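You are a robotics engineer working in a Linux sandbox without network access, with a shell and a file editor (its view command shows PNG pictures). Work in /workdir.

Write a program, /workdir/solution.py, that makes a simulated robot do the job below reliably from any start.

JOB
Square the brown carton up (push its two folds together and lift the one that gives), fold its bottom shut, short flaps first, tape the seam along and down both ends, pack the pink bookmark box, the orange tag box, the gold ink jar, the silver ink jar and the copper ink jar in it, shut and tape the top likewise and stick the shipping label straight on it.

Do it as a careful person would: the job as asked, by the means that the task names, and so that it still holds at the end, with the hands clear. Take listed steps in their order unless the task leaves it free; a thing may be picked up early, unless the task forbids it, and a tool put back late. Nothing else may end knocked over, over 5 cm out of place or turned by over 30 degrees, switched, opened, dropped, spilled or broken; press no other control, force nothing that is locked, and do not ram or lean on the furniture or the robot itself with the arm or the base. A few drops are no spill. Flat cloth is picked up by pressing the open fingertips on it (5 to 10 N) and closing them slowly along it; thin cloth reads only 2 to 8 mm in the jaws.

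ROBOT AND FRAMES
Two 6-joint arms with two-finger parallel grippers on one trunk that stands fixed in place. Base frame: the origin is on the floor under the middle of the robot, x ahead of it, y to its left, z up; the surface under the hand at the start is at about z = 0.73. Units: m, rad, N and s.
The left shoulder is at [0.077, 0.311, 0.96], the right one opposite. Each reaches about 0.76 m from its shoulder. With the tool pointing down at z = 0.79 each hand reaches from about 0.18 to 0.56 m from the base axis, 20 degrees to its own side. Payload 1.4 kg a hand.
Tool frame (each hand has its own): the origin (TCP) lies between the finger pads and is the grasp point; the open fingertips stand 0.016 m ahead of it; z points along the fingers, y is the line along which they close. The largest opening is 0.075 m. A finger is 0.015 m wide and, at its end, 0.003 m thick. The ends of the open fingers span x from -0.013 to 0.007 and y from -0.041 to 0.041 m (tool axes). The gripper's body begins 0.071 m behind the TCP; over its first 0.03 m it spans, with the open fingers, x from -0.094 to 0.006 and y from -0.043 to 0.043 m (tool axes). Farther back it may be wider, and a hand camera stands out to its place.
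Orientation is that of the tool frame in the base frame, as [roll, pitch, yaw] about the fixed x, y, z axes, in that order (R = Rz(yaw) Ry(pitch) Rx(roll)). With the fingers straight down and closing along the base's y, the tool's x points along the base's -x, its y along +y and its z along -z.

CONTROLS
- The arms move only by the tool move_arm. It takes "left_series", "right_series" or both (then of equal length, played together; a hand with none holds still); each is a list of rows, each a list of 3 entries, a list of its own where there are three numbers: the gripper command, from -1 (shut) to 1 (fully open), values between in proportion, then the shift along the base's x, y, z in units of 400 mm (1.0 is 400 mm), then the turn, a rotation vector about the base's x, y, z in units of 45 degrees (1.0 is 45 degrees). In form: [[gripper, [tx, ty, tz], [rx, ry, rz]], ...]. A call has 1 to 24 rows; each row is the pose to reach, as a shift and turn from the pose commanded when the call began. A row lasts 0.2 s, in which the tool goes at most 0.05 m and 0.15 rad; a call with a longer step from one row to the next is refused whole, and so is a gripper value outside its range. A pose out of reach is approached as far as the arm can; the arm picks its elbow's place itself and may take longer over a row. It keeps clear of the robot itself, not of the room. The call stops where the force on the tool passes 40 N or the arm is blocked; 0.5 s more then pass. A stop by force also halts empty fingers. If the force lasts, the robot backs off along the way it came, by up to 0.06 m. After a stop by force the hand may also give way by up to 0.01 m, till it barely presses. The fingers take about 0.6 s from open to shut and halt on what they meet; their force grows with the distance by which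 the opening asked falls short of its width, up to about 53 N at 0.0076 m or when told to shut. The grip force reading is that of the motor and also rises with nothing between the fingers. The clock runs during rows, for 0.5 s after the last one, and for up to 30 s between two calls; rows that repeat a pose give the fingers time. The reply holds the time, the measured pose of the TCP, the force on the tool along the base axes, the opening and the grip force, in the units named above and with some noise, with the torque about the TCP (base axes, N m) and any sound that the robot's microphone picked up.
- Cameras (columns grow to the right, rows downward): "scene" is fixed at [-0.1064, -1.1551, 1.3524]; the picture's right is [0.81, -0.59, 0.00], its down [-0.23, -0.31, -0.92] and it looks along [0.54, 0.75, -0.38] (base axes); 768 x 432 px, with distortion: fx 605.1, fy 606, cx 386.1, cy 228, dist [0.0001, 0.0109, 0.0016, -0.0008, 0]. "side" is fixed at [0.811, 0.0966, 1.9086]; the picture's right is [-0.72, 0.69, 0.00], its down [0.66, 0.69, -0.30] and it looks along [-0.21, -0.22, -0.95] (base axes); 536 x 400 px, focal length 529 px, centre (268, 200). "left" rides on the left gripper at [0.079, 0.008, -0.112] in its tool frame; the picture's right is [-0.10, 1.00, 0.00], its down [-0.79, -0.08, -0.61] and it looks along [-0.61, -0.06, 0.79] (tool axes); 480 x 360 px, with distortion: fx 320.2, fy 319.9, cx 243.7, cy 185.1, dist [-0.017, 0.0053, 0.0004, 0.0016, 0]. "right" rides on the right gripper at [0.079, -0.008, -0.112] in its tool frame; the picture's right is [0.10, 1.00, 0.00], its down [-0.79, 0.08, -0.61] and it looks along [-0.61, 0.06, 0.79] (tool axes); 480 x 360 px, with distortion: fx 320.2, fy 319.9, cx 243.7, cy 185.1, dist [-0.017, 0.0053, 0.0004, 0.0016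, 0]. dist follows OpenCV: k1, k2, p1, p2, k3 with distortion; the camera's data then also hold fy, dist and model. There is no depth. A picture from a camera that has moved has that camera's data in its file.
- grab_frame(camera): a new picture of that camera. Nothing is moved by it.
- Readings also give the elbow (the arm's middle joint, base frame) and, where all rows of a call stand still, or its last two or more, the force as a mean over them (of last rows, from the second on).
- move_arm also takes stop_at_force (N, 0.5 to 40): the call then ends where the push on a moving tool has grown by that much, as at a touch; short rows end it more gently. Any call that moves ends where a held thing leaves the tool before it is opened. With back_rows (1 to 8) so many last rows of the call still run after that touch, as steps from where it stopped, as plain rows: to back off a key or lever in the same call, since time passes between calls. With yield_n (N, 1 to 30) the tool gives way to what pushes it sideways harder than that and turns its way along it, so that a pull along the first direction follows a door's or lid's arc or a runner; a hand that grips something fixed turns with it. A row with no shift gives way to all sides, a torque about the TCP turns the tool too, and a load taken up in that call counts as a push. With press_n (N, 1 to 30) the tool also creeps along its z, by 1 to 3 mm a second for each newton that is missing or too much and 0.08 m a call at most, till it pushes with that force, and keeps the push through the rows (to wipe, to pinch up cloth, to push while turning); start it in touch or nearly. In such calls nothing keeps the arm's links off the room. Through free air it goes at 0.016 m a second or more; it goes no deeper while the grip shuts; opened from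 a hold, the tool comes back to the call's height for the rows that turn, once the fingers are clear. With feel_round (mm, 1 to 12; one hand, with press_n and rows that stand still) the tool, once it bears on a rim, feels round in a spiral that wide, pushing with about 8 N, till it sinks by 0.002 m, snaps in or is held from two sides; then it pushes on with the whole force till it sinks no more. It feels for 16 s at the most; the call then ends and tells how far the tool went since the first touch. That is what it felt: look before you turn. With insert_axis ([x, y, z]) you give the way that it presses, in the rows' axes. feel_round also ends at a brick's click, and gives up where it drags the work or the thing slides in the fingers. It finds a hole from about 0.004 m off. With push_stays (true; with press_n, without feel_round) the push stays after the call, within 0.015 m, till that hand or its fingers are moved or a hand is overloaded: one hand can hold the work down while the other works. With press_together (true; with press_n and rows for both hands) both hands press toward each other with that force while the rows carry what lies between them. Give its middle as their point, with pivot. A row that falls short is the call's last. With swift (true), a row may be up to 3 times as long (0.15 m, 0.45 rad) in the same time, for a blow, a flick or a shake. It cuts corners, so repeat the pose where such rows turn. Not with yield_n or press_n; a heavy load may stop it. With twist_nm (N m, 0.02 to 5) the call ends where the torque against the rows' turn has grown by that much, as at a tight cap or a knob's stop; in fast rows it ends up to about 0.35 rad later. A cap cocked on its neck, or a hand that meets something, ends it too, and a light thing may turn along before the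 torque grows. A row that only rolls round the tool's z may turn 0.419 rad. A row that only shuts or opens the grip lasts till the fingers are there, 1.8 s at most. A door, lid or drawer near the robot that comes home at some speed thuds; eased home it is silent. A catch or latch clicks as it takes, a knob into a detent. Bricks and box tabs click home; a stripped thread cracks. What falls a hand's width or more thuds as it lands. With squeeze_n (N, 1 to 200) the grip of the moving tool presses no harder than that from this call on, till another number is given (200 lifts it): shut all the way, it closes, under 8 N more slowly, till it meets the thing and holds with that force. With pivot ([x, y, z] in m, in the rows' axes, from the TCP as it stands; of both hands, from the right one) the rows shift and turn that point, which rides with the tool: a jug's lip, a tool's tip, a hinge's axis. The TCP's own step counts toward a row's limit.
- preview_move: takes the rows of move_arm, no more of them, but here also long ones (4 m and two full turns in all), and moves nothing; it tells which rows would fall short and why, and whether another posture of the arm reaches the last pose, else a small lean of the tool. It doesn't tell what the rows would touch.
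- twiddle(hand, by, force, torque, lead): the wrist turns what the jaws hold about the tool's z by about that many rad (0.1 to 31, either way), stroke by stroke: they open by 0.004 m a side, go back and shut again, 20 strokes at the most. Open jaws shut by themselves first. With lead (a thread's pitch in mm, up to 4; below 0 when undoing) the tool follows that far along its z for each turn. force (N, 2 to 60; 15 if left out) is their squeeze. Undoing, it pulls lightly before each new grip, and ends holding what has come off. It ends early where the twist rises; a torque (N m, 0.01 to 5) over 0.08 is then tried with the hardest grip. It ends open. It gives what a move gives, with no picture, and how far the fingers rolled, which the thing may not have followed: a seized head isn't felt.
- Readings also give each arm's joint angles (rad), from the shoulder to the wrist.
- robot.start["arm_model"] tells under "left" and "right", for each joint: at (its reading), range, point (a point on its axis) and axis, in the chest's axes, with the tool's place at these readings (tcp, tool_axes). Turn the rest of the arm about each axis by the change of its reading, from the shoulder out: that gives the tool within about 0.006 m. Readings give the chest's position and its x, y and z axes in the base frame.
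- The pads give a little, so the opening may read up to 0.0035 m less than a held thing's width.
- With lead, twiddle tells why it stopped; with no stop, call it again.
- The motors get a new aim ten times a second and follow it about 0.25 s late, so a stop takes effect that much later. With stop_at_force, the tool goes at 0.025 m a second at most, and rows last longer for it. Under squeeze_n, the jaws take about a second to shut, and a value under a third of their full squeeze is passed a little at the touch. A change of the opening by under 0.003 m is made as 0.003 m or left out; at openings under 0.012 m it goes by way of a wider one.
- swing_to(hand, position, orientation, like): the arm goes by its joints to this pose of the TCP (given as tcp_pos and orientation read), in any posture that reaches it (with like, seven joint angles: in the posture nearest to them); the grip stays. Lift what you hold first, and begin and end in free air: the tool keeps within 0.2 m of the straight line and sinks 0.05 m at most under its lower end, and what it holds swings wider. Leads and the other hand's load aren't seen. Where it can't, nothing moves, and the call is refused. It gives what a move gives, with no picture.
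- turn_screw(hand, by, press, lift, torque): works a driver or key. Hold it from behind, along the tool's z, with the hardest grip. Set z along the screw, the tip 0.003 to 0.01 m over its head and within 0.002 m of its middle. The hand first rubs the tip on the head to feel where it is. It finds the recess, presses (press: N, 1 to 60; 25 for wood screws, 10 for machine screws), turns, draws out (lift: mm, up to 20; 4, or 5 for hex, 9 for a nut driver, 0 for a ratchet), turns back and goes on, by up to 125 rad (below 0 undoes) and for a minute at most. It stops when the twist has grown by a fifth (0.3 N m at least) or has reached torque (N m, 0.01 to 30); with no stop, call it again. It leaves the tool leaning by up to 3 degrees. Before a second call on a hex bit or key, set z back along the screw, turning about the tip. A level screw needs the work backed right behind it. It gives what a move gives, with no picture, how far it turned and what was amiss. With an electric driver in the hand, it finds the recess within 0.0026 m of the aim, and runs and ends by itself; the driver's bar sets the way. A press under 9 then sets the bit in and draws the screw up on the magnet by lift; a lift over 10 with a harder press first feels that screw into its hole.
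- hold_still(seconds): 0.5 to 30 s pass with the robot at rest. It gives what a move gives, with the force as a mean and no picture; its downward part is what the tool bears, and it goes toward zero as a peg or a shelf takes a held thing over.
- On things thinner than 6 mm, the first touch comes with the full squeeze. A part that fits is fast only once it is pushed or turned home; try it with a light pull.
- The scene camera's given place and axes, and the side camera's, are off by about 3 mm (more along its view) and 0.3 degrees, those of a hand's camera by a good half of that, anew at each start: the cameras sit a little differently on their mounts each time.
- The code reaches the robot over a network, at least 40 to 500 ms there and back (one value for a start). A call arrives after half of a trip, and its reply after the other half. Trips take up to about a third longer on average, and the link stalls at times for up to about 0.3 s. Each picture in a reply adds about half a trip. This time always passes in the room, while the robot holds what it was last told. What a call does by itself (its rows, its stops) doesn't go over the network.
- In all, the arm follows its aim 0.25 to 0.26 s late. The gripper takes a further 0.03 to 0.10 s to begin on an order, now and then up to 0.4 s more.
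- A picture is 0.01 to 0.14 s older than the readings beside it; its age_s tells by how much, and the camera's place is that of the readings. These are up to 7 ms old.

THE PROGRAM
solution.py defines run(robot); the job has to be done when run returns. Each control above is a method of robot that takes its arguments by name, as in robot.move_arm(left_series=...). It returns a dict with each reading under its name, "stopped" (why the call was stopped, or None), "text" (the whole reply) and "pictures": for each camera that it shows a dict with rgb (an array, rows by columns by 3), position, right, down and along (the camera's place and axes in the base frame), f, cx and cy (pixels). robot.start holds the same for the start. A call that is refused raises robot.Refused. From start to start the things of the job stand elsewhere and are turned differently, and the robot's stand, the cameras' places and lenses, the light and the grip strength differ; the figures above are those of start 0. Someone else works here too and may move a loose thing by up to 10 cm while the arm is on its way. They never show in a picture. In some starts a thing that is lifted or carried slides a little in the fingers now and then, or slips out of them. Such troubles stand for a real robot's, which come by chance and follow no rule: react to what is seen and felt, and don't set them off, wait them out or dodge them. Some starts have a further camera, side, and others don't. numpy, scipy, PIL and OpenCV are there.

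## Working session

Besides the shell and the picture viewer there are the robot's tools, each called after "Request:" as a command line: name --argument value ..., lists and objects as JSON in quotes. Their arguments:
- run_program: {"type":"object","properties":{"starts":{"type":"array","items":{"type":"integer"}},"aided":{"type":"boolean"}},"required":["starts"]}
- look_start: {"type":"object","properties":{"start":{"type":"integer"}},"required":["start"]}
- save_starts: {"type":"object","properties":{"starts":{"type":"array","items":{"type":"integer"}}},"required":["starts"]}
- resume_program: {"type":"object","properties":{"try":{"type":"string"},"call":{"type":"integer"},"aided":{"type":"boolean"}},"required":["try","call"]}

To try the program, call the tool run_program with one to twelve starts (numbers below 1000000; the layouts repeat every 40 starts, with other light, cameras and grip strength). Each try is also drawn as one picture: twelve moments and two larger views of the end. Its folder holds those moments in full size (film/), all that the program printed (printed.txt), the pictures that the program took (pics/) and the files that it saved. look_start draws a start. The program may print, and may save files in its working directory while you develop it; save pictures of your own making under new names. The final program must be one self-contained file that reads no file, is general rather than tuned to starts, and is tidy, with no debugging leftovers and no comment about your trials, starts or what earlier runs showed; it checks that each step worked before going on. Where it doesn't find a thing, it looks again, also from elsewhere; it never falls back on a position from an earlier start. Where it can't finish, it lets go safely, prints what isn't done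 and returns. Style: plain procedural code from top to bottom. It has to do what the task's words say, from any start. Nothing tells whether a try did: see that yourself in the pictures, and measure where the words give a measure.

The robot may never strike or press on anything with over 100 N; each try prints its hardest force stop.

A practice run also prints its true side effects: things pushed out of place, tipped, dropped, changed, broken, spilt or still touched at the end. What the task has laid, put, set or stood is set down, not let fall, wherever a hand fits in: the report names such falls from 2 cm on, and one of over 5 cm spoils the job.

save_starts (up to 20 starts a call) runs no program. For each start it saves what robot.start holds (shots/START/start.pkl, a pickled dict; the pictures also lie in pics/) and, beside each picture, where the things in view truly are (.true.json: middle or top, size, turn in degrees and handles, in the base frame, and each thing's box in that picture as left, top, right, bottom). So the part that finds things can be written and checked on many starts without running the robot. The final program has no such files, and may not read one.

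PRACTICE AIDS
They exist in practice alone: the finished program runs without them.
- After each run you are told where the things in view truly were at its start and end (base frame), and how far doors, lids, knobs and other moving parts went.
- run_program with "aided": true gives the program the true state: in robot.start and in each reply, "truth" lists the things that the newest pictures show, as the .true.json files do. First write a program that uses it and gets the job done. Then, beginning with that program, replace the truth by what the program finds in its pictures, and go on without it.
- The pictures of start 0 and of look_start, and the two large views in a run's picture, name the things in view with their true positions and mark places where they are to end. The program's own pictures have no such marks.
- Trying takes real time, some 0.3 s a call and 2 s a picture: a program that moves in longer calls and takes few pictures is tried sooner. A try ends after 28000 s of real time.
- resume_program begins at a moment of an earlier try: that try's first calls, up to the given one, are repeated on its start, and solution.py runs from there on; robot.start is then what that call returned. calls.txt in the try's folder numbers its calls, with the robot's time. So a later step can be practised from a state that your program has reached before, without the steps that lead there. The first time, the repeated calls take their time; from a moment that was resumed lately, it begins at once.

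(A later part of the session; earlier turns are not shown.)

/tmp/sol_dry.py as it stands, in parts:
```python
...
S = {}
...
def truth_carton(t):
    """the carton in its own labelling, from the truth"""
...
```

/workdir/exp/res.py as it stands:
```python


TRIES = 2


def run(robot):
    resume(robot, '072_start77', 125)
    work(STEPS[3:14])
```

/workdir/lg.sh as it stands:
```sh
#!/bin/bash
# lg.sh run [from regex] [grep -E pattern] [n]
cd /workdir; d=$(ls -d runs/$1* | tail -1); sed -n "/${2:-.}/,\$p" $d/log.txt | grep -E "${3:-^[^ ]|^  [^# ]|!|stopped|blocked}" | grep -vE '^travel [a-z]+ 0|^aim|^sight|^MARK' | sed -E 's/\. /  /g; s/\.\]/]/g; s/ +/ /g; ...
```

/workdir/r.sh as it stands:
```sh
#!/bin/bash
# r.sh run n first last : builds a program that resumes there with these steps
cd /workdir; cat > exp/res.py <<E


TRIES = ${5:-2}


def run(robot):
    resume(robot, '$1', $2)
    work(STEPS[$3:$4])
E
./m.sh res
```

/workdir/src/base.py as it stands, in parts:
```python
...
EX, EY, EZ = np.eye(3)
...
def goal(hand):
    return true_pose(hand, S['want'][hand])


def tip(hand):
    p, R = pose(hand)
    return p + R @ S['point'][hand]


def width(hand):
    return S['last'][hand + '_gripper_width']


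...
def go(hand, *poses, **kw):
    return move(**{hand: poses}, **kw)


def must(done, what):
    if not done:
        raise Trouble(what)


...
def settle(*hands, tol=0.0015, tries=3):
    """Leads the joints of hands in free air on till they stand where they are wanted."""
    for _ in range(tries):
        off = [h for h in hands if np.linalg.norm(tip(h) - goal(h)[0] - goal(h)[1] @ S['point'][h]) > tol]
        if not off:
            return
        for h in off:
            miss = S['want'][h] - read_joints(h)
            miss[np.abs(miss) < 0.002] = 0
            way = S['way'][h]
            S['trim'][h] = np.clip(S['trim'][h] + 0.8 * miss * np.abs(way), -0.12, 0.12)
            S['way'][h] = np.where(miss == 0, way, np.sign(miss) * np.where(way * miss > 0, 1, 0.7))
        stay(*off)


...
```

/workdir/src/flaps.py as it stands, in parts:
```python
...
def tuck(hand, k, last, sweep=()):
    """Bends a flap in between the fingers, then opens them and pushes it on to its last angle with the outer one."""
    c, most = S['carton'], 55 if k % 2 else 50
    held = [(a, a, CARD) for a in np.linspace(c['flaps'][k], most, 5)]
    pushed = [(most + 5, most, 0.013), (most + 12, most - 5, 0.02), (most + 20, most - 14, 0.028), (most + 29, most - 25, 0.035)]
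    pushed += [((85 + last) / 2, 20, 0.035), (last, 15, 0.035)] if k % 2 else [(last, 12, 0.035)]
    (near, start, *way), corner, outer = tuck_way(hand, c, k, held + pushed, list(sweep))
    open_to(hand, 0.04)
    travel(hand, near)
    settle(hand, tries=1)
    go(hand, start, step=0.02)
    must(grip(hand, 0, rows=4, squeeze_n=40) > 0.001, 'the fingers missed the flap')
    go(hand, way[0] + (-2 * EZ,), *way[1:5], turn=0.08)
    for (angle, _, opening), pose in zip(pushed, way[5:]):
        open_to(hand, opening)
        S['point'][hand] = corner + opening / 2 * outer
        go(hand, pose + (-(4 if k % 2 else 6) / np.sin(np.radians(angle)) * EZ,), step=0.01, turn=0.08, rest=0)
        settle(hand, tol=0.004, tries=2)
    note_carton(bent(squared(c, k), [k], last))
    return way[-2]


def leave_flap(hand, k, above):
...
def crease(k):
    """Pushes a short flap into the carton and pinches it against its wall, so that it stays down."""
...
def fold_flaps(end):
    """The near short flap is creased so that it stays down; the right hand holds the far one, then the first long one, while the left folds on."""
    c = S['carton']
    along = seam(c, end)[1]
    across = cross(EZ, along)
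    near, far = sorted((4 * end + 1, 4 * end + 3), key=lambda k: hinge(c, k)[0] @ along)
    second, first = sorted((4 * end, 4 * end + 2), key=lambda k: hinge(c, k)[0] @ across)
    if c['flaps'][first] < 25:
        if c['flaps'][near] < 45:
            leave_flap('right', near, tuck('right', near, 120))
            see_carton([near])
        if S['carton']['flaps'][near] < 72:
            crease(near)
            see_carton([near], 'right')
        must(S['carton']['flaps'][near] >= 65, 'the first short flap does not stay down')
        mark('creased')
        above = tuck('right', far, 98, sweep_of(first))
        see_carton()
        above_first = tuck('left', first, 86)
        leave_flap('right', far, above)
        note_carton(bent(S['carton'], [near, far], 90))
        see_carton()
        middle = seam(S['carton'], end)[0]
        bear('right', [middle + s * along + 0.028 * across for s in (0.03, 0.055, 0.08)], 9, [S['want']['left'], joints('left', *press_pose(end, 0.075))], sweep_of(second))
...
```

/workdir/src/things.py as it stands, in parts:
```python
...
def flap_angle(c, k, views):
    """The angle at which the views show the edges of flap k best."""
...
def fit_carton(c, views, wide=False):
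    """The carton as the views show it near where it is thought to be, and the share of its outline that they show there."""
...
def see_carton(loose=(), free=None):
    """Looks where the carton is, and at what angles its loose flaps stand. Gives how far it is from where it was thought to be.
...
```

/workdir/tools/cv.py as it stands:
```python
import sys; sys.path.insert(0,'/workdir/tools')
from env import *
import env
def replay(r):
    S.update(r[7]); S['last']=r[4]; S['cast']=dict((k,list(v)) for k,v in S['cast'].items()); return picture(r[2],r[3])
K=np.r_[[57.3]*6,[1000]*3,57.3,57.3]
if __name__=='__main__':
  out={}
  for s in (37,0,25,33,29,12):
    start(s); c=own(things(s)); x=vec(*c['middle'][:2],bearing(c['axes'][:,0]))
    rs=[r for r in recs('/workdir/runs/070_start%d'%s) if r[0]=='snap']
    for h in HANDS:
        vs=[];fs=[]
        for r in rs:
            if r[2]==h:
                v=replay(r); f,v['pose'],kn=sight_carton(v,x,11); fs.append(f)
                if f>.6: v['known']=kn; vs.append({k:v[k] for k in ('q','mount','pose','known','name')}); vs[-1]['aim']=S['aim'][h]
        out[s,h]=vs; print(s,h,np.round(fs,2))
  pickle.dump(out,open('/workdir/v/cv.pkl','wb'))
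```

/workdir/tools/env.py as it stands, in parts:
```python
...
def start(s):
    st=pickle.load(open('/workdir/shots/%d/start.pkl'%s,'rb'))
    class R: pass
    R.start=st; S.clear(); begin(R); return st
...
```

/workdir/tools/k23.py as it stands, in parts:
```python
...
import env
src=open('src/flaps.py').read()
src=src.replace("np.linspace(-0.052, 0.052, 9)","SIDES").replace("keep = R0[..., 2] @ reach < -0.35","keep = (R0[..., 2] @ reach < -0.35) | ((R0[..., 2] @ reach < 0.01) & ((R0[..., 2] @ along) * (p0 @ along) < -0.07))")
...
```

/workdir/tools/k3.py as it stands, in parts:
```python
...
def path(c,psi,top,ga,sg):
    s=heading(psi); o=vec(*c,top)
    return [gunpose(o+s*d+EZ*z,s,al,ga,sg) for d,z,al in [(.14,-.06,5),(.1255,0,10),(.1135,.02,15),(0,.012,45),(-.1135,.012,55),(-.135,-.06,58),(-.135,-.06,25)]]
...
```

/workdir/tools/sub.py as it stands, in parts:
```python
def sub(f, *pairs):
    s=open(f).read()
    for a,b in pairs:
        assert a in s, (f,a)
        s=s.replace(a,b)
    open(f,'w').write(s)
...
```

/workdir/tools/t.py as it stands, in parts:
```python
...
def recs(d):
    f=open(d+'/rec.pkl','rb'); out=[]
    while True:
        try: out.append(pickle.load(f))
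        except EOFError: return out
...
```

View /workdir/v/a.png

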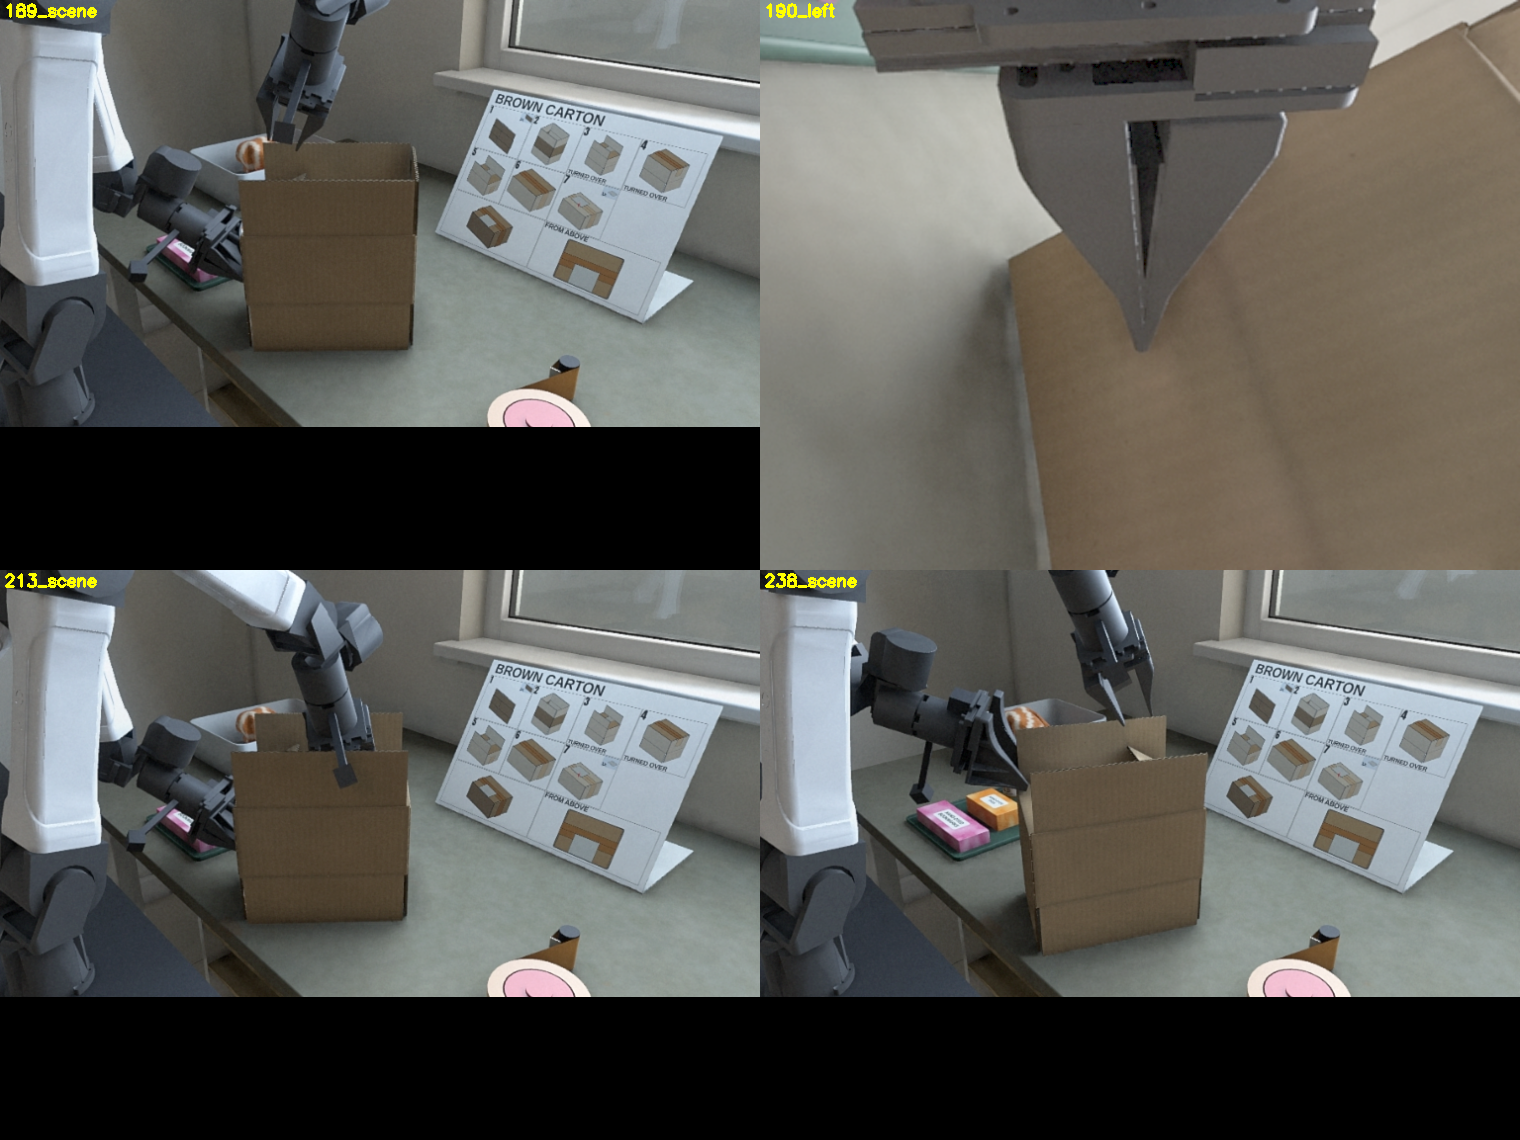

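```bash
cd /workdir && cat tools/sub.py tools/t.py m.sh | head -60; cat src/pack.py src/label.py; cat > tools/fa.py <<'E'
import sys; sys.path.insert(0,'/workdir/tools')
from cv import *
env.log=quiet
run=sys.argv[1]; start(int(run.split('start')[1])%40)
groups=[];prev=None
for r in recs('/workdir/runs/'+run):
    if r[0]=='snap':
        if prev=='snap': groups[-1].append(r)
        else: groups.append([r])
    prev=r[0]
for g in groups:
    if 'carton' not in g[0][7]: continue
    vs=[replay(r) for r in g]; c=S['carton']
    t={}
    for r in g:
        x=r[5] or []; x=x['things'] if isinstance(x,dict) else x; t.update({y['name']:y for y in x})
    tc=truth_carton(t)
    if tc is None: continue
    c,f=fit_carton(c,vs); end=int(c['axes'][2,2]>0)
    t0=time.time()
    print(g[0][1],[v['name'] for v in vs],'%.2f'%f,'believed',c['flaps'][4*end:4*end+4].round(0),'seen',[flap_angle(c,k,vs) for k in range(4*end,4*end+4)],'true',tc['flaps'][4*end:4*end+4].round(0),'%.1fs'%(time.time()-t0))
E
OMP_NUM_THREADS=1 python3 tools/fa.py 073_start77
```

```text
def sub(f, *pairs):
    s=open(f).read()
    for a,b in pairs:
        assert a in s, (f,a)
        s=s.replace(a,b)
    open(f,'w').write(s)
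def cut(f, a, b, new):
    s=open(f).read(); i=s.index(a); j=s.index(b,i+1) if b else len(s)
    open(f,'w').write(s[:i]+new+s[j:])
exec(open('/workdir/src/base.py').read())
np.set_printoptions(precision=3, suppress=True, linewidth=200)
import sys; sys.path.insert(0,'/workdir/tools')
import pickle, glob
from geo import *
from scipy.optimize import least_squares
from scipy.ndimage import map_coordinates, gaussian_filter
def recs(d):
    f=open(d+'/rec.pkl','rb'); out=[]
    while True:
        try: out.append(pickle.load(f))
        except EOFError: return out
def jac(h,q):
    p,R=forward(h,q); J=np.zeros((6,6))
    for j in range(6):
        p1,R1=forward(h,q+np.eye(6)[j]*1e-5); J[:3,j]=(p1-p)/1e-5; J[3:,j]=rotvec(R1@R.T)/1e-5
    return J
def scat(x,y,c,xr,yr,title,w=250,h=200):
    im=np.full((h,w,3),255,np.uint8); X=lambda v:int((v-xr[0])/(xr[1]-xr[0])*(w-1)); Y=lambda v:int((yr[1]-v)/(yr[1]-yr[0])*(h-1))
    for v in range(int(yr[0]),int(yr[1])+1): cv2.line(im,(0,Y(v)),(w,Y(v)),(210,)*3 if v else (90,)*3)
    cv2.line(im,(X(0),0),(X(0),h),(90,)*3); c=(c-c.min())/(np.ptp(c)+1e-9)
    for a,b,k in zip(x,y,c): cv2.circle(im,(X(a),Y(b)),2,(int(255*(1-k)),0,int(255*k)),-1)
    cv2.putText(im,title,(3,14),0,.45,(0,0,0)); cv2.rectangle(im,(0,0),(w-1,h-1),(0,0,0)); return im
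def truecam(r):
    cam,last,fault=dict(r[3]),r[4],r[6]; h=r[2]
    for k in ('position','right','down','along'): cam[k]=np.array(cam[k],float)
    if h not in HANDS: return cam
    p0,R0=read_pose(h,last); p,R=true_pose(h,inverse(h,p0,R0),fault[h]); D=R@R0.T
    for k in ('right','down','along'): cam[k]=D@cam[k]
    cam['position']=p+D@(cam['position']-p0); return cam
def plane(cam,o,u,v,ur,vr,res=0.0003,grid=0.01):
    us=np.arange(*ur,res); vs=np.arange(*vr,res); U,V=np.meshgrid(us,vs)
    uv,z=project(cam,o+U.reshape(-1,1)*u+V.reshape(-1,1)*v); m=uv.reshape(U.shape+(2,)).astype(np.float32)
    im=cv2.remap(cam['rgb'][...,::-1].copy(),m[...,0],m[...,1],cv2.INTER_CUBIC)
    im=(255*(im/255.)**.6).astype(np.uint8)
    for g in np.arange(-40,40)*grid:
        c=(0,0,255) if abs(g)<1e-6 else (0,255,255); o2=im.copy()
        cv2.line(o2,(int((g-ur[0])/res),0),(int((g-ur[0])/res),5000),c); cv2.line(o2,(0,int((g-vr[0])/res)),(5000,int((g-vr[0])/res)),c); im=cv2.addWeighted(im,.6,o2,.4,0)
    return im
#!/bin/bash
cd /workdir; ./mk.sh src/base.py src/dbg.py src/carton.py exp/common.py $(for f in see things survey square turn flaps gun pack label main; do [ -f src/$f.py ] && echo src/$f.py; done) exp/$1.py


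# ---------------------------------------------------------------- packing

SIZES = {'pink': vec(0.16, 0.056, 0.024), 'orange': vec(0.11, 0.055, 0.032),
         'gold': vec(0.039, 0.039, 0.04), 'silver': vec(0.039, 0.039, 0.04), 'copper': vec(0.039, 0.039, 0.04)}
JARS = ('gold', 'silver', 'copper')
# Where each thing goes: along the seam, across it and above the floor. The near end stays free for its flap to be creased.
BERTHS = {'pink': vec(0.02, 0.039, 0), 'orange': vec(0.05, -0.026, 0),
          'gold': vec(0.078, 0.033, 0.024), 'silver': vec(0.034, 0.033, 0.024), 'copper': vec(0.066, -0.026, 0.032)}
FLOOR = TABLE + 2 * CARD


def item_holds(name, leans, rolls=(0,), offsets=(0,)):
    """Tool poses on a thing, in its own frame; the hand leans toward its camera, which is on the thing's -x side."""
    depth = SIZES[name][2] / 2 - (0.016 if name == 'pink' else 0.019)
    holds = [tip_at(vec(offset, 0, depth + 0.02 * abs(np.sin(np.radians(roll)))), rot(EX, roll) @ rot(EY, -lean) @ frame(-EZ, -EX))
             for lean in leans for roll in rolls for offset in offsets]
    return np.array([h[0] for h in holds]), np.array([h[1] for h in holds])


def spins(name):
    """The turns about the upright that leave a thing as it is."""
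    return np.array([rot(EZ, a) for a in range(0, 360, 15 if name in JARS else 180)])


def lift_costs(hand, name, place, axes, holds):
    """For each hold and each spin, the tool's pose on a thing that stands at a place, and what speaks against it."""
    A = axes @ spins(name)
    p, R = place + np.einsum('sij,hj->hsi', A, holds[0]), A[None] @ holds[1][:, None]
    flat, opening = (p.reshape(-1, 3), R.reshape(-1, 3, 3)), min(SIZES[name][1] + 0.022, 0.075)
    cost = sum(pose_costs(hand, flat[0] + rise * EZ, flat[1], obstacles(name)[1:], None, opening) for rise in (0.003, 0.06))
    cost = cost + 300 * np.maximum(TABLE + 0.035 - (flat[0] + flat[1] @ vec(0.079, 0, -0.115))[:, 2], 0)
    return p, R, cost.reshape(p.shape[:2])


def shaft(c):
    """The open carton's walls and flaps as thick blocks, with the axes along and across its seam."""
    along = seam(c, 1)[1]
    A, high = np.stack([along, cross(EZ, along), EZ], 1), (TALL + FLAP) / 2
    middle = c['middle'] * vec(1, 1, 0) + (TABLE + high) * EZ
    return A, [box(middle + side * (half + 0.1) * A[:, i], A, np.r_[np.roll([0.1, 0.3], i), high]) for i, half in enumerate((LONG / 2, WIDE / 2)) for side in (-1, 1)]


def berth_ways(name, holds):
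    """For each hold, the easiest way out of the carton from the thing's berth: its cost and the tool's poses."""
    c = S['carton']
    A, walls = shaft(c)
    size, best = SIZES[name], [(np.inf, None)] * len(holds[0])
    foot = c['middle'] * vec(1, 1, 0) + FLOOR * EZ + A @ BERTHS[name]
    shape, packed = hand_shape('right', size[1] + 0.004)[16:], [S['things'][n][0] for n in SIZES if n != name and n in S['things']]
    rises = np.linspace(0, FLOOR + TALL + FLAP + 0.008 - foot[2], 12)
    for roll, yaw in [(roll * np.sign(BERTHS[name][1]), yaw) for roll in (5, 10, 15, 20, 25) for yaw in ((-8, 0, 8) if name in JARS else (0,))]:
        B = A @ rot(EX, roll) @ rot(EZ, yaw)
        middle = foot + (np.abs(B[2]) @ size / 2) * EZ - np.sin(np.radians(roll)) * size[2] / 2 * A[:, 1]
        for slant, lean in ((0, 0), (0.3, 0), (0, 12)):
            turn = np.array([rot(cross(foot - shoulder('right'), EZ), np.interp(rise, [0.075, 0.18], [0, lean])) @ B for rise in rises])
            R = turn[:, None] @ holds[1]
            p = middle + holds[0] @ turn.swapaxes(1, 2) + rises[:, None, None] * (EZ * (1 - slant) + slant * R[0, :, :, 2] / R[0, :, 2:, 2])
            q = joints('right', p, R)
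            middles, radii, _ = arm_balls('right', q, shape)
            clear = (np.minimum(gaps(middles, walls + obstacles('carton', *SIZES)), gaps(middles, packed + walls[:1]) + 0.012) - radii).min((0, 2))
            cost = (np.maximum(0.016 - clear, 0) / 0.004) ** 2 + (np.maximum(0.2 - slack(q).min(0), 0) / 0.1) ** 2 + (roll / 25) ** 2 + lean / 50
            cost[slack(q).min(0) < 0.04] = np.inf
            best = [min(old, (cost[i], list(zip(p[:, i], R[:, i]))), key=lambda b: b[0]) for i, old in enumerate(best)]
    return best


def packing_holds(name):
    return item_holds(name, range(-6, 49, 3)) if name in JARS else item_holds(name, range(0, 41, 4), offsets=(-0.015, 0, 0.015))


def surface(place, axes, size):
    """The height of what a thing would stand on there, or None if it is not all on the table or all in the tray."""
    feet = place + np.array([[x, y, 0] for x in (-0.5, 0, 0.5) for y in (-0.5, 0.5)]) * size @ axes.T
    middle, tray, half = S['things']['tray'][0]
    inside = (half[:2] - np.abs((feet - middle) @ tray)[:, :2]).min(1)
    if inside.min() > 0.016:
        return TABLE + 0.004
    if inside.max() < -0.01 and feet[:, 0].min() > S['edge'] + 0.008:
        return TABLE


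def relay_plan(name, goodness):
    """Where the left hand had best put a thing for the right one: cost, and the left tool's poses at both places."""
    place, axes, half = S['things'][name][0]
    holds = item_holds(name, range(0, 46, 9)) if name in JARS else item_holds(name, range(-30, 31, 10), (-14, -7, 0, 7, 14) if name == 'orange' else (-6, 0, 6))
    p, R, take = lift_costs('left', name, place, axes, holds)
    take += (4 * (holds[1][:, 2, 1] / 0.24) ** 2)[:, None]
    others, spots = [b for n, boxes in S['things'].items() if n not in (name, 'tray') for b in boxes], []
    for x in np.arange(0.27, 0.56, 0.02):
        for y in np.arange(-0.12, 0.16, 0.02):
            for yaw in (0,) if name in JARS else range(-30, 91, 15):
                A = rot(EZ, yaw)
                z = surface(vec(x, y, 0), A, 2 * half)
                if z and gaps(vec(x, y, z + half[2]) + np.linspace(-1, 1, 5)[:, None] * (half[0] - half[1]) * A[:, 0], others).min() > half[1] + 0.018:
                    reach = [np.linalg.norm((vec(x, y, 0) - shoulder(h))[:2]) for h in HANDS]
                    spots.append((max(reach[0] - 0.03, reach[1], 0.4) + 0.0003 * abs(yaw - 20), vec(x, y, z + half[2]), A))
    best, spots = (np.inf, None, None, None), sorted(spots, key=lambda s: s[0])
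    for _, spot, A in spots[:60:5 if name in JARS else 2]:
        p2, R2, put = lift_costs('left', name, spot, A, holds)
        i = (take.min(1) + put.min(1)).argmin()
        cost = take[i].min() + put[i].min() + (lift_costs('right', name, spot, A, packing_holds(name))[2].min(1) + goodness).min()
        if cost < best[0]:
            best = cost, (p[i, take[i].argmin()], R[i, take[i].argmin()]), (p2[i, put[i].argmin()], R2[i, put[i].argmin()]), vec(*spot[:2], bearing(A[:, 0]))
    return best


def pick(hand, name, at):
    """Takes a thing up with the tool at this pose."""
    open_to(hand, min(SIZES[name][1] + 0.022, 0.075))
    travel(hand, shifted(at, 0.05 * EZ))
    settle(hand, tries=2)
    off = recheck(name, hand)
    must(off, 'the %s was moved' % TITLES[name])
    at, (place, axes, half) = within(off, at), S['things'][name][0]
    go(hand, shifted(at, 0.022 * EZ), step=0.015, rest=0)
    go(hand, at, step=0.006)
    settle(hand, tries=1)
    must(abs(grip(hand, 0, rows=5, squeeze_n=25) - SIZES[name][1] + 0.001) < 0.005, 'the fingers missed the %s' % TITLES[name])
    del S['things'][name]
    line = place + np.linspace(-1, 1, 5)[:, None] * (half[0] - half[1]) * axes[:, 0]
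    S['held'][hand] = np.c_[(line - at[0]) @ at[1], np.full(5, half[2])]
    S['load'][hand], S['taken'][hand] = vec(0, 0, 0.016, 0.8), (name, at)
    must(go(hand, shifted(at, 0.06 * EZ), step=0.015), 'the %s slipped from the fingers' % TITLES[name])


def release(hand, name, at, opening):
    S['load'][hand] = np.zeros(4)
    go(hand, shifted(at, -0.002 * EZ), step=0.004)
    must(width(hand) > SIZES[name][1] - 0.01, 'the %s slipped from the fingers' % TITLES[name])
    grip(hand, SIZES[name][1] + opening)
    let_off(hand)


def pack(name):
    """Puts a thing into the carton with the right hand; where that cannot take it well, the left one brings it nearer first."""
    if name not in S['things']:
        seek(name, [picture(camera) for camera in S['fixed']])
    see_carton(free='right')
    holds = packing_holds(name)
    ways = berth_ways(name, holds)
    goodness = np.array([w[0] for w in ways])
    p, R, cost = lift_costs('right', name, *S['things'][name][0][:2], holds)
    if (cost.min(1) + goodness).min() > goodness.min() + 1.5:
        total, take, put, spot = relay_plan(name, goodness)
        log('relay', name, 'cost %.1f' % (total - goodness.min()), spot)
        if total < (cost.min(1) + goodness).min() + 2:
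            park('right')
            pick('left', name, take)
            travel('left', shifted(put, 0.05 * EZ))
            go('left', shifted(put, 0.012 * EZ), step=0.015)
            settle('left', tries=1)
            release('left', name, put, 0.02)
            go('left', shifted(put, 0.05 * EZ), step=0.02)
            note(name, spot)
            park('left')
            p, R, cost = lift_costs('right', name, *S['things'][name][0][:2], holds)
    i, j = np.unravel_index((cost + goodness[:, None]).argmin(), cost.shape)
    way = ways[i][1]
    log('pack', name, 'cost %.1f %.1f' % (cost[i, j], goodness[i]))
    must(cost[i, j] + goodness[i] < 60, 'the %s is out of reach' % TITLES[name])
    pick('right', name, (p[i, j], R[i, j]))
    travel('right', way[-1])
    settle('right', tries=2)
    go('right', *way[-2:5:-1], step=0.015)
    settle('right', tries=1)
    go('right', *way[5:0:-1], step=0.012)
    release('right', name, way[0], 0.009)
    go('right', *way[1:], step=0.012)
    A = shaft(S['carton'])[0]
    note(name, vec(*(S['carton']['middle'] + A @ BERTHS[name])[:2], bearing(A[:, 0])), FLOOR - TABLE + BERTHS[name][2])
    x, sureness = fit_thing(name, S['at'][name], [picture('right')], FLOOR - TABLE - 0.003 + BERTHS[name][2])
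    t = S.get('fresh', {}).get(NAMES[name])
    log('packed', name, x, round(sureness, 2), t and ((1000 * (t['centre'] - S['own']['middle']) @ A).round(0), t['centre'][2], t['tilt'], wrap(t['yaw'] - bearing(A[:, 0]), 180)))


# ---------------------------------------------------------------- the label

LABEL, BITE = vec(0.1, 0.076, 0), 0.015


def label_hold(place, axes, hold, tilt, by=(0, 0, 0)):
    """The tool's pose on the near end of a label that lies at a place."""
    return tip_at(place + axes @ (vec(BITE - LABEL[0] / 2, 0, 0) + by), axes @ rot(EY, tilt) @ hold)


def label_berth():
    middle, along = seam(S['carton'], 1)
    across = cross(EZ, along)
    return middle + 0.028 * across, np.stack([along, across, EZ], 1)


def stick_label():
    """The left hand draws the label off its feeder and lays it on the carton; the right one holds it down, then rubs it on."""
    see_carton(free='right')
    park('right')
    seek('label', [look_down(S['at']['label'], hand='left')])
    fed, berth = placed(S['at']['label'], TABLE + 0.075), label_berth()
    holds = [rot(EZ, yaw) @ frame(EX, side * EY) for yaw in range(-40, 41, 10) for side in (-1, 1)]
    ways = [(abs(hold[1, 2]), [label_hold(*fed, hold, 12, (back, 0, 0)) + (hold,) for back in (-0.05, -0.004)]
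             + [label_hold(*berth, hold, tilt, (0, 0, up)) + (hold,) for tilt, up in ((12, 0.06), (25, 0.008))]) for hold in holds]
    way, cost = easiest('left', ways, obstacles(), 0.01)
    hold = way[0][2]
    log('label', 'cost %.1f' % cost, hold[:, 2], hold[:, 0])
    open_to('left', 0.03)
    travel('left', way[0][:2])
    settle('left')
    go('left', label_hold(*fed, hold, 12), step=0.01)
    settle('left', tries=2)
    grip('left', 0, rows=4, squeeze_n=200)
    go('left', *[label_hold(*fed, hold, 12, by) for by in ((-0.02, 0, 0.004), (-0.06, 0, 0.015))], step=0.006)
    go('left', label_hold(*fed, hold, 12, (-0.11, 0, 0.05)), step=0.012)
    grab('left'), grab('scene')
    S['held']['left'] = np.array([[x, 0, z, 0.02] for x in (-0.02, 0.02) for z in (0.04, 0.085)])
    travel('left', label_hold(*berth, hold, 12, (0, 0, 0.08)))
    settle('left')
    mark('over')
    for tilt, by in ((12, (0.004, 0, 0.045)), (12, (0.003, 0, 0.025)), (18, (0.001, 0, 0.012)), (25, (0, 0, 0.004))):
        go('left', label_hold(*berth, hold, tilt, by), step=0.006)
    let_off('left')
    settle('left', tries=1)
    bear('right', [berth[0] + 0.02 * berth[1][:, 0]], 6, [S['want']['left']])
    open_to('left', 0.012)
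    go('left', label_hold(*berth, hold, 25, (0, 0, 0.009)), rest=3)
    go('left', label_hold(*berth, hold, 25, (-0.05, 0, 0.01)), step=0.005)
    go('left', label_hold(*berth, hold, 25, (-0.07, 0, 0.04)))
    park('left')
    lift_off('right')
    mark('laid')
    rub_label(*berth)


def rub_label(place, axes):
    """Strokes the label from its middle outward with the right fingertips."""
    ends = [place + axes @ (LABEL * vec(a, b, 0) / 2 * 0.8) for a, b in ((-1, 0), (-1, 1), (1, 1), (1, 0), (1, -1), (-1, -1))]
    cost = np.max([pose_costs('right', *touching(at + rise * EZ, tool_axes(), -EZ), obstacles('carton'), None, 0, plates(S['carton']))
                   for at in ends for rise in (0, 0.02)], 0) + 3 * (1 + tool_axes()[:, 2, 2]) ** 2
    R = tool_axes()[cost.argmin()]
    log('rub', 'cost %.1f' % cost.min())
    travel('right', touching(place + 0.03 * EZ, R, -EZ))
    for at in ends:
        start = (2 * place + at) / 3 - 0.3 * (at - place) @ axes[:, 0] * axes[:, 0]
        go('right', touching(start + 0.015 * EZ, R, -EZ), touching(start + 0.003 * EZ, R, -EZ), touching(start, R, -EZ) + (-5 * EZ,),
           touching(at, R, -EZ), touching(at + 0.015 * EZ, R, -EZ) + (0 * EZ,), step=0.01, rest=0)
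    lift_off('right')
    see_carton(free='right')
    aim_camera('right', place, -EZ, 0.25)
    grab('right')
    log('LABEL', S.get('fresh', {}).get('shipping label'), S['own']['middle'], bearing(S['own']['axes'][:, 0]))
128 ['right'] 0.00 believed [ 4. -2. -1.  2.] seen [np.int64(4), np.int64(-4), np.int64(0), np.int64(4)] true [ 0.  0.  1. -1.] 0.6s
139 ['right', 'scene', 'left'] 0.91 believed [ 4. -2. -1.  2.] seen [np.int64(4), np.int64(-4), np.int64(0), np.int64(4)] true [ 0.  0.  1. -1.] 2.3s
157 ['scene', 'left'] 0.89 believed [ 3.  0. -2. 61.] seen [np.int64(8), np.int64(0), np.int64(-8), np.int64(76)] true [ 0.  0. -2. 62.] 1.5s
180 ['scene', 'left'] 0.84 believed [ 2. 98. -4. 76.] seen [np.int64(4), np.int64(92), np.int64(-4), np.int64(64)] true [ -2. 100.  -1.  62.] 1.6s
203 ['scene'] 0.03 believed [86. 90. -3. 90.] seen [np.int64(84), np.int64(92), np.int64(0), np.int64(88)] true [-1. 58. -1. 89.] 0.8s
210 ['scene'] 0.66 believed [90. 90. -4. 90.] seen [np.int64(52), np.int64(92), np.int64(0), np.int64(112)] true [-0. 92. -1. 62.] 0.8s
218 ['scene', 'side'] 0.79 believed [90. 90. -1. 90.] seen [np.int64(4), np.int64(56), np.int64(0), np.int64(76)] true [-0. 58. -1. 62.] 1.6s
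236 ['scene'] 0.75 believed [ 1. 98. -3. 76.] seen [np.int64(12), np.int64(96), np.int64(-12), np.int64(68)] true [-1. 95. -1. 62.] 0.8s
259 ['scene', 'right'] 0.20 believed [86. 90. -3. 90.] seen [np.int64(96), np.int64(88), np.int64(24), np.int64(88)] true [  2.  58.  -1. 107.] 1.5s
267 ['scene'] 0.72 believed [90. 90. -2. 90.] seen [np.int64(60), np.int64(88), np.int64(-12), np.int64(72)] true [ 1. 74. -1. 62.] 0.8s
```

```bash
cd /workdir && python3 - <<'E'
exec(open('tools/sub.py').read())
sub('src/base.py',("""def width(hand):""","""def lag(hand):
    p, R = goal(hand)
    return np.linalg.norm(tip(hand) - p - R @ S['point'][hand])


def width(hand):"""),
("off = [h for h in hands if np.linalg.norm(tip(h) - goal(h)[0] - goal(h)[1] @ S['point'][h]) > tol]","off = [h for h in hands if lag(h) > tol]"))
sub('src/flaps.py',("""    go(hand, way[0] + (-2 * EZ,), *way[1:5], turn=0.08)
""","""    must(go(hand, way[0] + (-2 * EZ,), *way[1:5], turn=0.08) and lag(hand) < 0.024 and width(hand) < 0.008, 'the flap does not fold')
"""),
("""            leave_flap('right', near, tuck('right', near, 120))
            see_carton([near])
        if S['carton']['flaps'][near] < 72:
            crease(near)
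            see_carton([near], 'right')
        must(S['carton']['flaps'][near] >= 65, 'the first short flap does not stay down')
""","""            leave_flap('right', near, tuck('right', near, 120))
            see_carton()
        crease(near)
        see_carton()
"""))
E
./r.sh 072_start77 125 3 14
```

```text
(no output)
```

Request:
resume_program --try "072_start77" --call 125 --aided true

```text
start 77: the program ran to its end; ended at 537 s after 151 calls; force stops 0; side effects: none; picture: runs/074_start77/film.png
truly, at the start (base frame, m): brown carton middle [0.46, -0.155, 0.732], turned -90.0 degrees; pink bookmark box middle [0.385, 0.105, 0.746], turned -90.0 degrees; brown carton inside top [0.415, -0.155, 0.808], turned -90.0 degrees; orange tag box middle [0.47, 0.105, 0.75], turned -90.0 degrees; gold ink jar middle [0.548, 0.169, 0.754], turned -90.0 degrees; silver ink jar middle [0.548, 0.105, 0.754], turned -90.0 degrees; copper ink jar middle [0.548, 0.041, 0.754], turned -90.0 degrees; shipping label middle [0.677, 0.04, 0.805], turned -90.0 degrees; brown carton front bottom flap middle [0.371, -0.155, 0.732], turned to 0.0 degrees (shut 90.0, open 0.0); brown carton left bottom flap middle [0.375, -0.12, 0.738], turned to 0.0 degrees (shut 90.0, open 0.0); brown carton back bottom flap middle [0.371, -0.305, 0.741], turned to 0.0 degrees (shut 90.0, open 0.0); brown carton left wall middle [0.46, -0.12, 0.738], turned to 2.0 degrees (shut 90.0, open 0.0); brown carton right bottom flap middle [0.375, -0.34, 0.734], turned to -0.0 degrees (shut 90.0, open 0.0); brown carton back wall middle [0.46, -0.305, 0.741], turned to 178.0 degrees (shut 90.0, open 0.0); brown carton right wall middle [0.46, -0.34, 0.734], turned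 to 2.0 degrees (shut 90.0, open 0.0); brown carton left top flap middle [0.545, -0.12, 0.738], turned to 0.0 degrees (shut 90.0, open 0.0)
truly, at the end (base frame, m): brown carton middle [0.523, -0.128, 0.856], turned 146.0 degrees; pink bookmark box middle [0.385, 0.105, 0.746], turned -90.0 degrees; brown carton inside top [0.48, -0.192, 0.901], turned 146.0 degrees; orange tag box middle [0.47, 0.105, 0.75], turned -90.0 degrees; gold ink jar middle [0.548, 0.169, 0.754], turned -90.0 degrees; silver ink jar middle [0.548, 0.105, 0.754], turned -90.0 degrees; copper ink jar middle [0.548, 0.041, 0.754], turned -90.0 degrees; shipping label middle [0.677, 0.04, 0.805], turned -90.0 degrees; brown carton back bottom flap middle [0.443, -0.247, 0.944], turned to 15.9 degrees (shut 90.0, open 0.0); brown carton back wall middle [0.437, -0.256, 0.856], turned to 90.0 degrees (shut 90.0, open 0.0); brown carton left bottom flap middle [0.542, -0.234, 0.91], turned to 80.3 degrees (shut 90.0, open 0.0); red tape gun middle [0.44, -0.605, 0.759], turned 53.0 degrees; brown carton right bottom flap middle [0.419, -0.151, 0.902], turned to 91.5 degrees (shut 90.0, open 0.0); brown carton back top flap middle [0.437, -0.256, 0.768], turned to -0.1 degrees (shut 90.0, open 0.0); brown carton left wall middle [0.573, -0.255, 0.856], turned to 90.0 degrees (shut 90.0, open 0.0); brown carton front bottom flap middle [0.517, -0.138, 0.944], turned to 17.3 degrees (shut 90.0, open 0.0)
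truly, parts that move: brown carton front bottom flap turns from 90 (shut) to 0 (open) degrees: 0 at the start, 0 to 53.1 on the way, 17.3 at the end; brown carton left bottom flap turns from 90 (shut) to 0 (open) degrees: 0 at the start, -0.9 to 98.3 on the way, 80.3 at the end; brown carton back bottom flap turns from 90 (shut) to 0 (open) degrees: 0 at the start, -2.6 to 46.5 on the way, 15.9 at the end; brown carton left wall turns from 90 (shut) to 0 (open) degrees: 2 at the start, 2 to 91.5 on the way, 90 at the end; brown carton right bottom flap turns from 90 (shut) to 0 (open) degrees: -0 at the start, -1.4 to 172 on the way, 91.5 at the end; brown carton back wall turns from 90 (shut) to 0 (open) degrees: 178 at the start, 88.5 to 178 on the way, 90 at the end; brown carton right wall turns from 90 (shut) to 0 (open) degrees: 2 at the start, 2 to 91.5 on the way, 90 at the end; brown carton left top flap turns from 90 (shut) to 0 (open) degrees: 0 at the start, 0 to 0 on the way, 0 at the end
While shutting and taping the bottom: the left arm was stopped on its way.
While shutting and taping the bottom: the fingers missed the tape gun.
Not done: shutting and taping the bottom; turning the carton over; packing the pink bookmark box; packing the orange tag box; packing the gold ink jar; packing the silver ink jar; packing the copper ink jar; shutting and taping the top; sticking the label on; putting the tape gun back.
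```

```bash
cd /workdir && W=200 ./lg.sh 074_start77 'STEP shut' | head -50; awk '/MARK creased/{f=1} f' runs/074_start77/log.txt | sed -E 's/\. /  /g; s/\.\]/]/g; s/ +/ /g; s/\[ /[/g' | cut -c1-130 | sed -n 14,75p
```

```text
STEP shutting and taping the bottom 125 273.2
shift gun cost 0.2 [-0.93 0 -0.37]
 fit gun [0.5628 -0.5367 9.5335] found 0.64 doubt 2.0 [('right', 436)] ERR -5 2 -0
 fit gun [0.4511 -0.5651 45.2667] found 0.67 doubt 2.0 [('right', 387)] ERR -3 -1 -1
 see #141 0 ['sc', 'le'] found 0.90 [444 -204 857] yaw -44 open 79 [4 -2 -1 2 1 1 2 1] ERR [-8 -0 1] rot [-0 0 -0] open 1 flaps [0 0 1 -1 0 0 1 0]
tuck 3 cost 3.5 [0 0 0 0 0 0 1 4 1 1 0 1 2 0]
 see #158 0 ['sc', 'le'] found 0.87 [454 -200 857] yaw -42 open 87 [3 0 -1 61 2 1 3 1] ERR [-6 1 1] rot [0 -0 -0] open -0 flaps [0 0 -2 62 1 0 1 0]
crease 3 cost 0.2 [0 0 0 0 0 0 0]
 #163 r [380 -181 868] e [1 -4 -4] F [0 0 2] w19.7/3 stopped in row 4 (right hand): the held thing left the tool; the comma
 see #171 0 ['sc', 'le'] found 0.89 [450 -197 857] yaw -43 open 87 [4 -0 -1 88 1 3 3 0] ERR [-7 0 1] rot [-0 -0 1] open -0 flaps [0 0 -1 102 1 0 1 0]
tuck 1 cost 1.8 [1 0 0 0 0 0 2 2 2 2 2 2 2 0]
 see #188 0 ['sc', 'le'] found 0.83 [439 -202 857] yaw -46 open 90 [4 98 -2 88 1 3 6 1] ERR [-9 -2 1] rot [-0 -0 -2] open 2 flaps [0 93 -1 92 1 0 1 2]
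tuck 0 cost 0.0 [0 0 0 0 0 0 0 0 0 0 0 0 0]
travel left -0.002 [0.004 0.02 ]
 #208 l [411 -122 932] e [12 7 18] F [0 2 2] w35.5/1 stopped in row 2 (left hand): the arm was blocked (hand on something o
 see #212 0 ['sc', 'le'] found 0.72 [432 -218 857] yaw -39 open 90 [86 90 -1 90 1 2 4 1] ERR [-9 2 1] rot [-0 -0 -0] open 2 flaps [30 88 -1 92 1 0 1 1]
bear right cost 0.0
 see #219 0 ['sc'] found 0.72 [431 -216 857] yaw -36 open 90 [90 90 -3 90 1 1 3 3] ERR [-6 8 1] rot [0 0 0] open 3 flaps [29 94 -1 92 1 0 1 1]
tuck 2 cost 0.5 [0 1 1 0 0 0 0 0 0 0 0 0 0]
 ! left hand out of reach, approached as far as the arm can: row 11 (row 11: the arm would meet the other arm; short by 0.003 m and 0.0 rad)
TROUBLE 221 the left arm was stopped on its way
 ! left hand out of reach, approached as far as the arm can: row 1 (row 1: the arm would meet the other arm; short by 0.025 m and 0.017 rad)
STEP shutting and taping the bottom 227 448.6
 see #228 0 ['sc'] found 0.63 [432 -214 857] yaw -36 open 90 [88 92 -8 92 1 -0 -1 4] ERR [-5 9 1] rot [-0 -0 0] open 2 flaps [28 88 -1 92 1 0 2 1]
tuck 2 cost 0.0 [0 0 0 0 0 0 0 0 0 0 0 0 0]
 see #251 0 ['sc'] found 0.66 [468 -184 857] yaw -34 open 90 [88 92 36 92 1 -0 -3 5] ERR [-5 6 1] rot [0 -0 1] open 0 flaps [17 80 16 92 1 0 0 1]
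pressed [-36 50 -70]
 see #260 0 ['sc'] found 0.57 [474 -181 857] yaw -35 open 90 [90 90 90 90 1 -0 -4 4] ERR [-3 7 1] rot [0 0 -0] open 0 flaps [17 80 16 92 1 0 -0 1]
 see #261 1 ['sc', 'si'] found 0.73 [471 -183 857] yaw -35 open 90 [90 90 90 90 1 0 -4 4] ERR [-6 6 1] rot [0 0 -0] open 0 flaps [17 80 16 92 1 0 -0 1]
 fit gun [0.4515 -0.5655 45.7132] found 0.91 doubt 1.8 [('right', 718)] ERR -3 -1 -0
TROUBLE 269 the fingers missed the tape gun
 #183 r [476 -258 921] e [0 -1 1] F [1 -2 1] w28.7/2 
 #184 r [474 -259 913] e [0 -2 1] F [-2 -1 4] w35.0/1 
 #185 r [473 -257 905] e [-1 -1 0] F [-3 -2 3] w34.8/1 
 #186 r [473 -257 898] e [-1 -1 -1] F [-2 -1 2] w34.8/1 
 see #188 0 ['sc', 'le'] found 0.83 [439 -202 857] yaw -46 open 90 [4 98 -2 88 1 3 6 1] ERR [-9 -2 1] rot [-0 -0 -2] open 2 flaps 
tuck 0 cost 0.0 [0 0 0 0 0 0 0 0 0 0 0 0 0]
travel left -0.002 [0.004 0.02 ]
 #189 l [407 -11 1029] e [-17 76 16] F [-2 2 -2] w39.9/0 
 #190 l [423 -85 1003] e [-2 2 -10] F [-2 4 -1] w39.9/0 
 #191 l [426 -88 1014] e [1 -1 1] F [-2 -0 -2] w39.9/0 
 #192 l [437 -95 965] e [1 0 -3] F [-0 0 1] w39.9/0 
 #193 l [440 -93 966] e [4 2 -2] F [-0 0 2] w2.7/37 
 #194 l [407 -123 944] e [1 1 -3] F [0 -1 5] w2.7/37 
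 #195 l [413 -113 929] e [5 8 -11] F [2 2 8] w13.3/3 
 #196 l [410 -113 930] e [3 8 -11] F [3 1 4] w13.3/3 
 #197 l [408 -113 931] e [1 8 -10] F [3 1 3] w13.3/3 
 #198 l [406 -114 930] e [2 10 -5] F [2 2 5] w20.7/3 
 #199 l [406 -116 931] e [1 8 -4] F [2 3 4] w20.7/3 
 #200 l [406 -117 932] e [1 7 -4] F [-1 5 4] w20.7/3 
 #201 l [406 -117 932] e [4 9 3] F [-1 3 5] w28.2/3 
 #202 l [405 -120 928] e [3 6 -0] F [-2 6 8] w28.2/4 
 #203 l [404 -122 928] e [2 4 -0] F [-2 7 7] w28.2/4 
 #204 l [406 -122 928] e [6 6 8] F [0 2 6] w35.9/4 
 #205 l [407 -123 926] e [7 4 5] F [-0 5 10] w35.9/4 
 #206 l [406 -125 926] e [6 3 5] F [1 3 11] w36.0/4 
 #207 l [408 -123 926] e [8 5 12] F [-1 3 10] w35.9/3 
 #208 l [411 -122 932] e [12 7 18] F [0 2 2] w35.5/1 stopped in row 2 (left hand): the arm was blocked (hand on something o
 #209 r [485 -263 944] e [8 -3 10] F [0 0 -2] w34.7/0 
 #210 r [485 -253 1009] e [10 -2 13] F [-2 0 -2] w34.7/0 
 see #212 0 ['sc', 'le'] found 0.72 [432 -218 857] yaw -39 open 90 [86 90 -1 90 1 2 4 1] ERR [-9 2 1] rot [-0 -0 -0] open 2 flaps 
bear right cost 0.0
travel right 0.001 [0.068 0.025]
 #213 r [517 -259 961] e [7 -6 14] F [-6 -0 -3] w0.0/19 
 #214 r [509 -254 941] e [-0 -1 -7] F [5 1 1] w0.0/19 
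 #215 r [508 -253 914] e [-1 -0 -2] F [3 -0 0] w0.0/19 
 #216 r [501 -254 901] e [-9 -2 -11] F [2 1 5] w0.0/19 
 #217 l [402 -123 938] e [-1 1 -13] F [0 0 -2] w35.4/0 
 #218 l [392 -136 1016] e [-7 -6 -5] F [-1 0 -2] w35.4/0 
 see #219 0 ['sc'] found 0.72 [431 -216 857] yaw -36 open 90 [90 90 -3 90 1 1 3 3] ERR [-6 8 1] rot [0 0 0] open 3 flaps [29 94 -1
MARK first 220
tuck 2 cost 0.5 [0 1 1 0 0 0 0 0 0 0 0 0 0]
travel left 0.003 [0.055 0.02 ]
 #221 l [303 -228 1004] e [-5 1 -9] F [-1 4 -1] w40.3/0 
 ! left hand out of reach, approached as far as the arm can: row 11 (row 11: the arm would meet the other arm; short by 0.003 m an
TROUBLE 221 the left arm was stopped on its way
 #222 r [498 -255 900] e [-12 -2 -13] F [1 -0 4] w0.0/19 
 #223 r [518 -253 1041] e [9 -0 13] F [-2 0 -2] w0.0/19 
 #224 l [302 -232 1007] e [-1 -4 3] F [-1 4 -1] w55.3/0 
 #225 l [302 -233 1009] e [-1 -5 -25] F [-1 5 -1] w55.3/0 
 ! left hand out of reach, approached as far as the arm can: row 1 (row 1: the arm would meet the other arm; short by 0.025 m and 
travel left 0.006 [0.018 0.142]
 #226 l [380 350 990] e [-5 -7 0] F [3 0 2] w55.3/0 
travel right 0.027 [0.097 0.132]
 #227 r [366 -443 997] e [7 -3 7] F [-0 -1 2] w0.0/19 
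STEP shutting and taping the bottom 227 448.6
 see #228 0 ['sc'] found 0.63 [432 -214 857] yaw -36 open 90 [88 92 -8 92 1 -0 -1 4] ERR [-5 9 1] rot [-0 -0 0] open 2 flaps [28 8
tuck 2 cost 0.0 [0 0 0 0 0 0 0 0 0 0 0 0 0]
travel left 0.003 [0.142 0.022]
 #229 l [331 -267 1014] e [-7 -9 0] F [-2 5 -2] w40.3/0 
 #230 l [340 -260 1014] e [2 -3 0] F [2 -4 1] w40.3/0 
 #231 l [352 -262 969] e [0 -2 2] F [-1 0 1] w40.3/0 
 #232 l [353 -264 969] e [1 -4 2] F [-1 0 2] w2.7/38 
```

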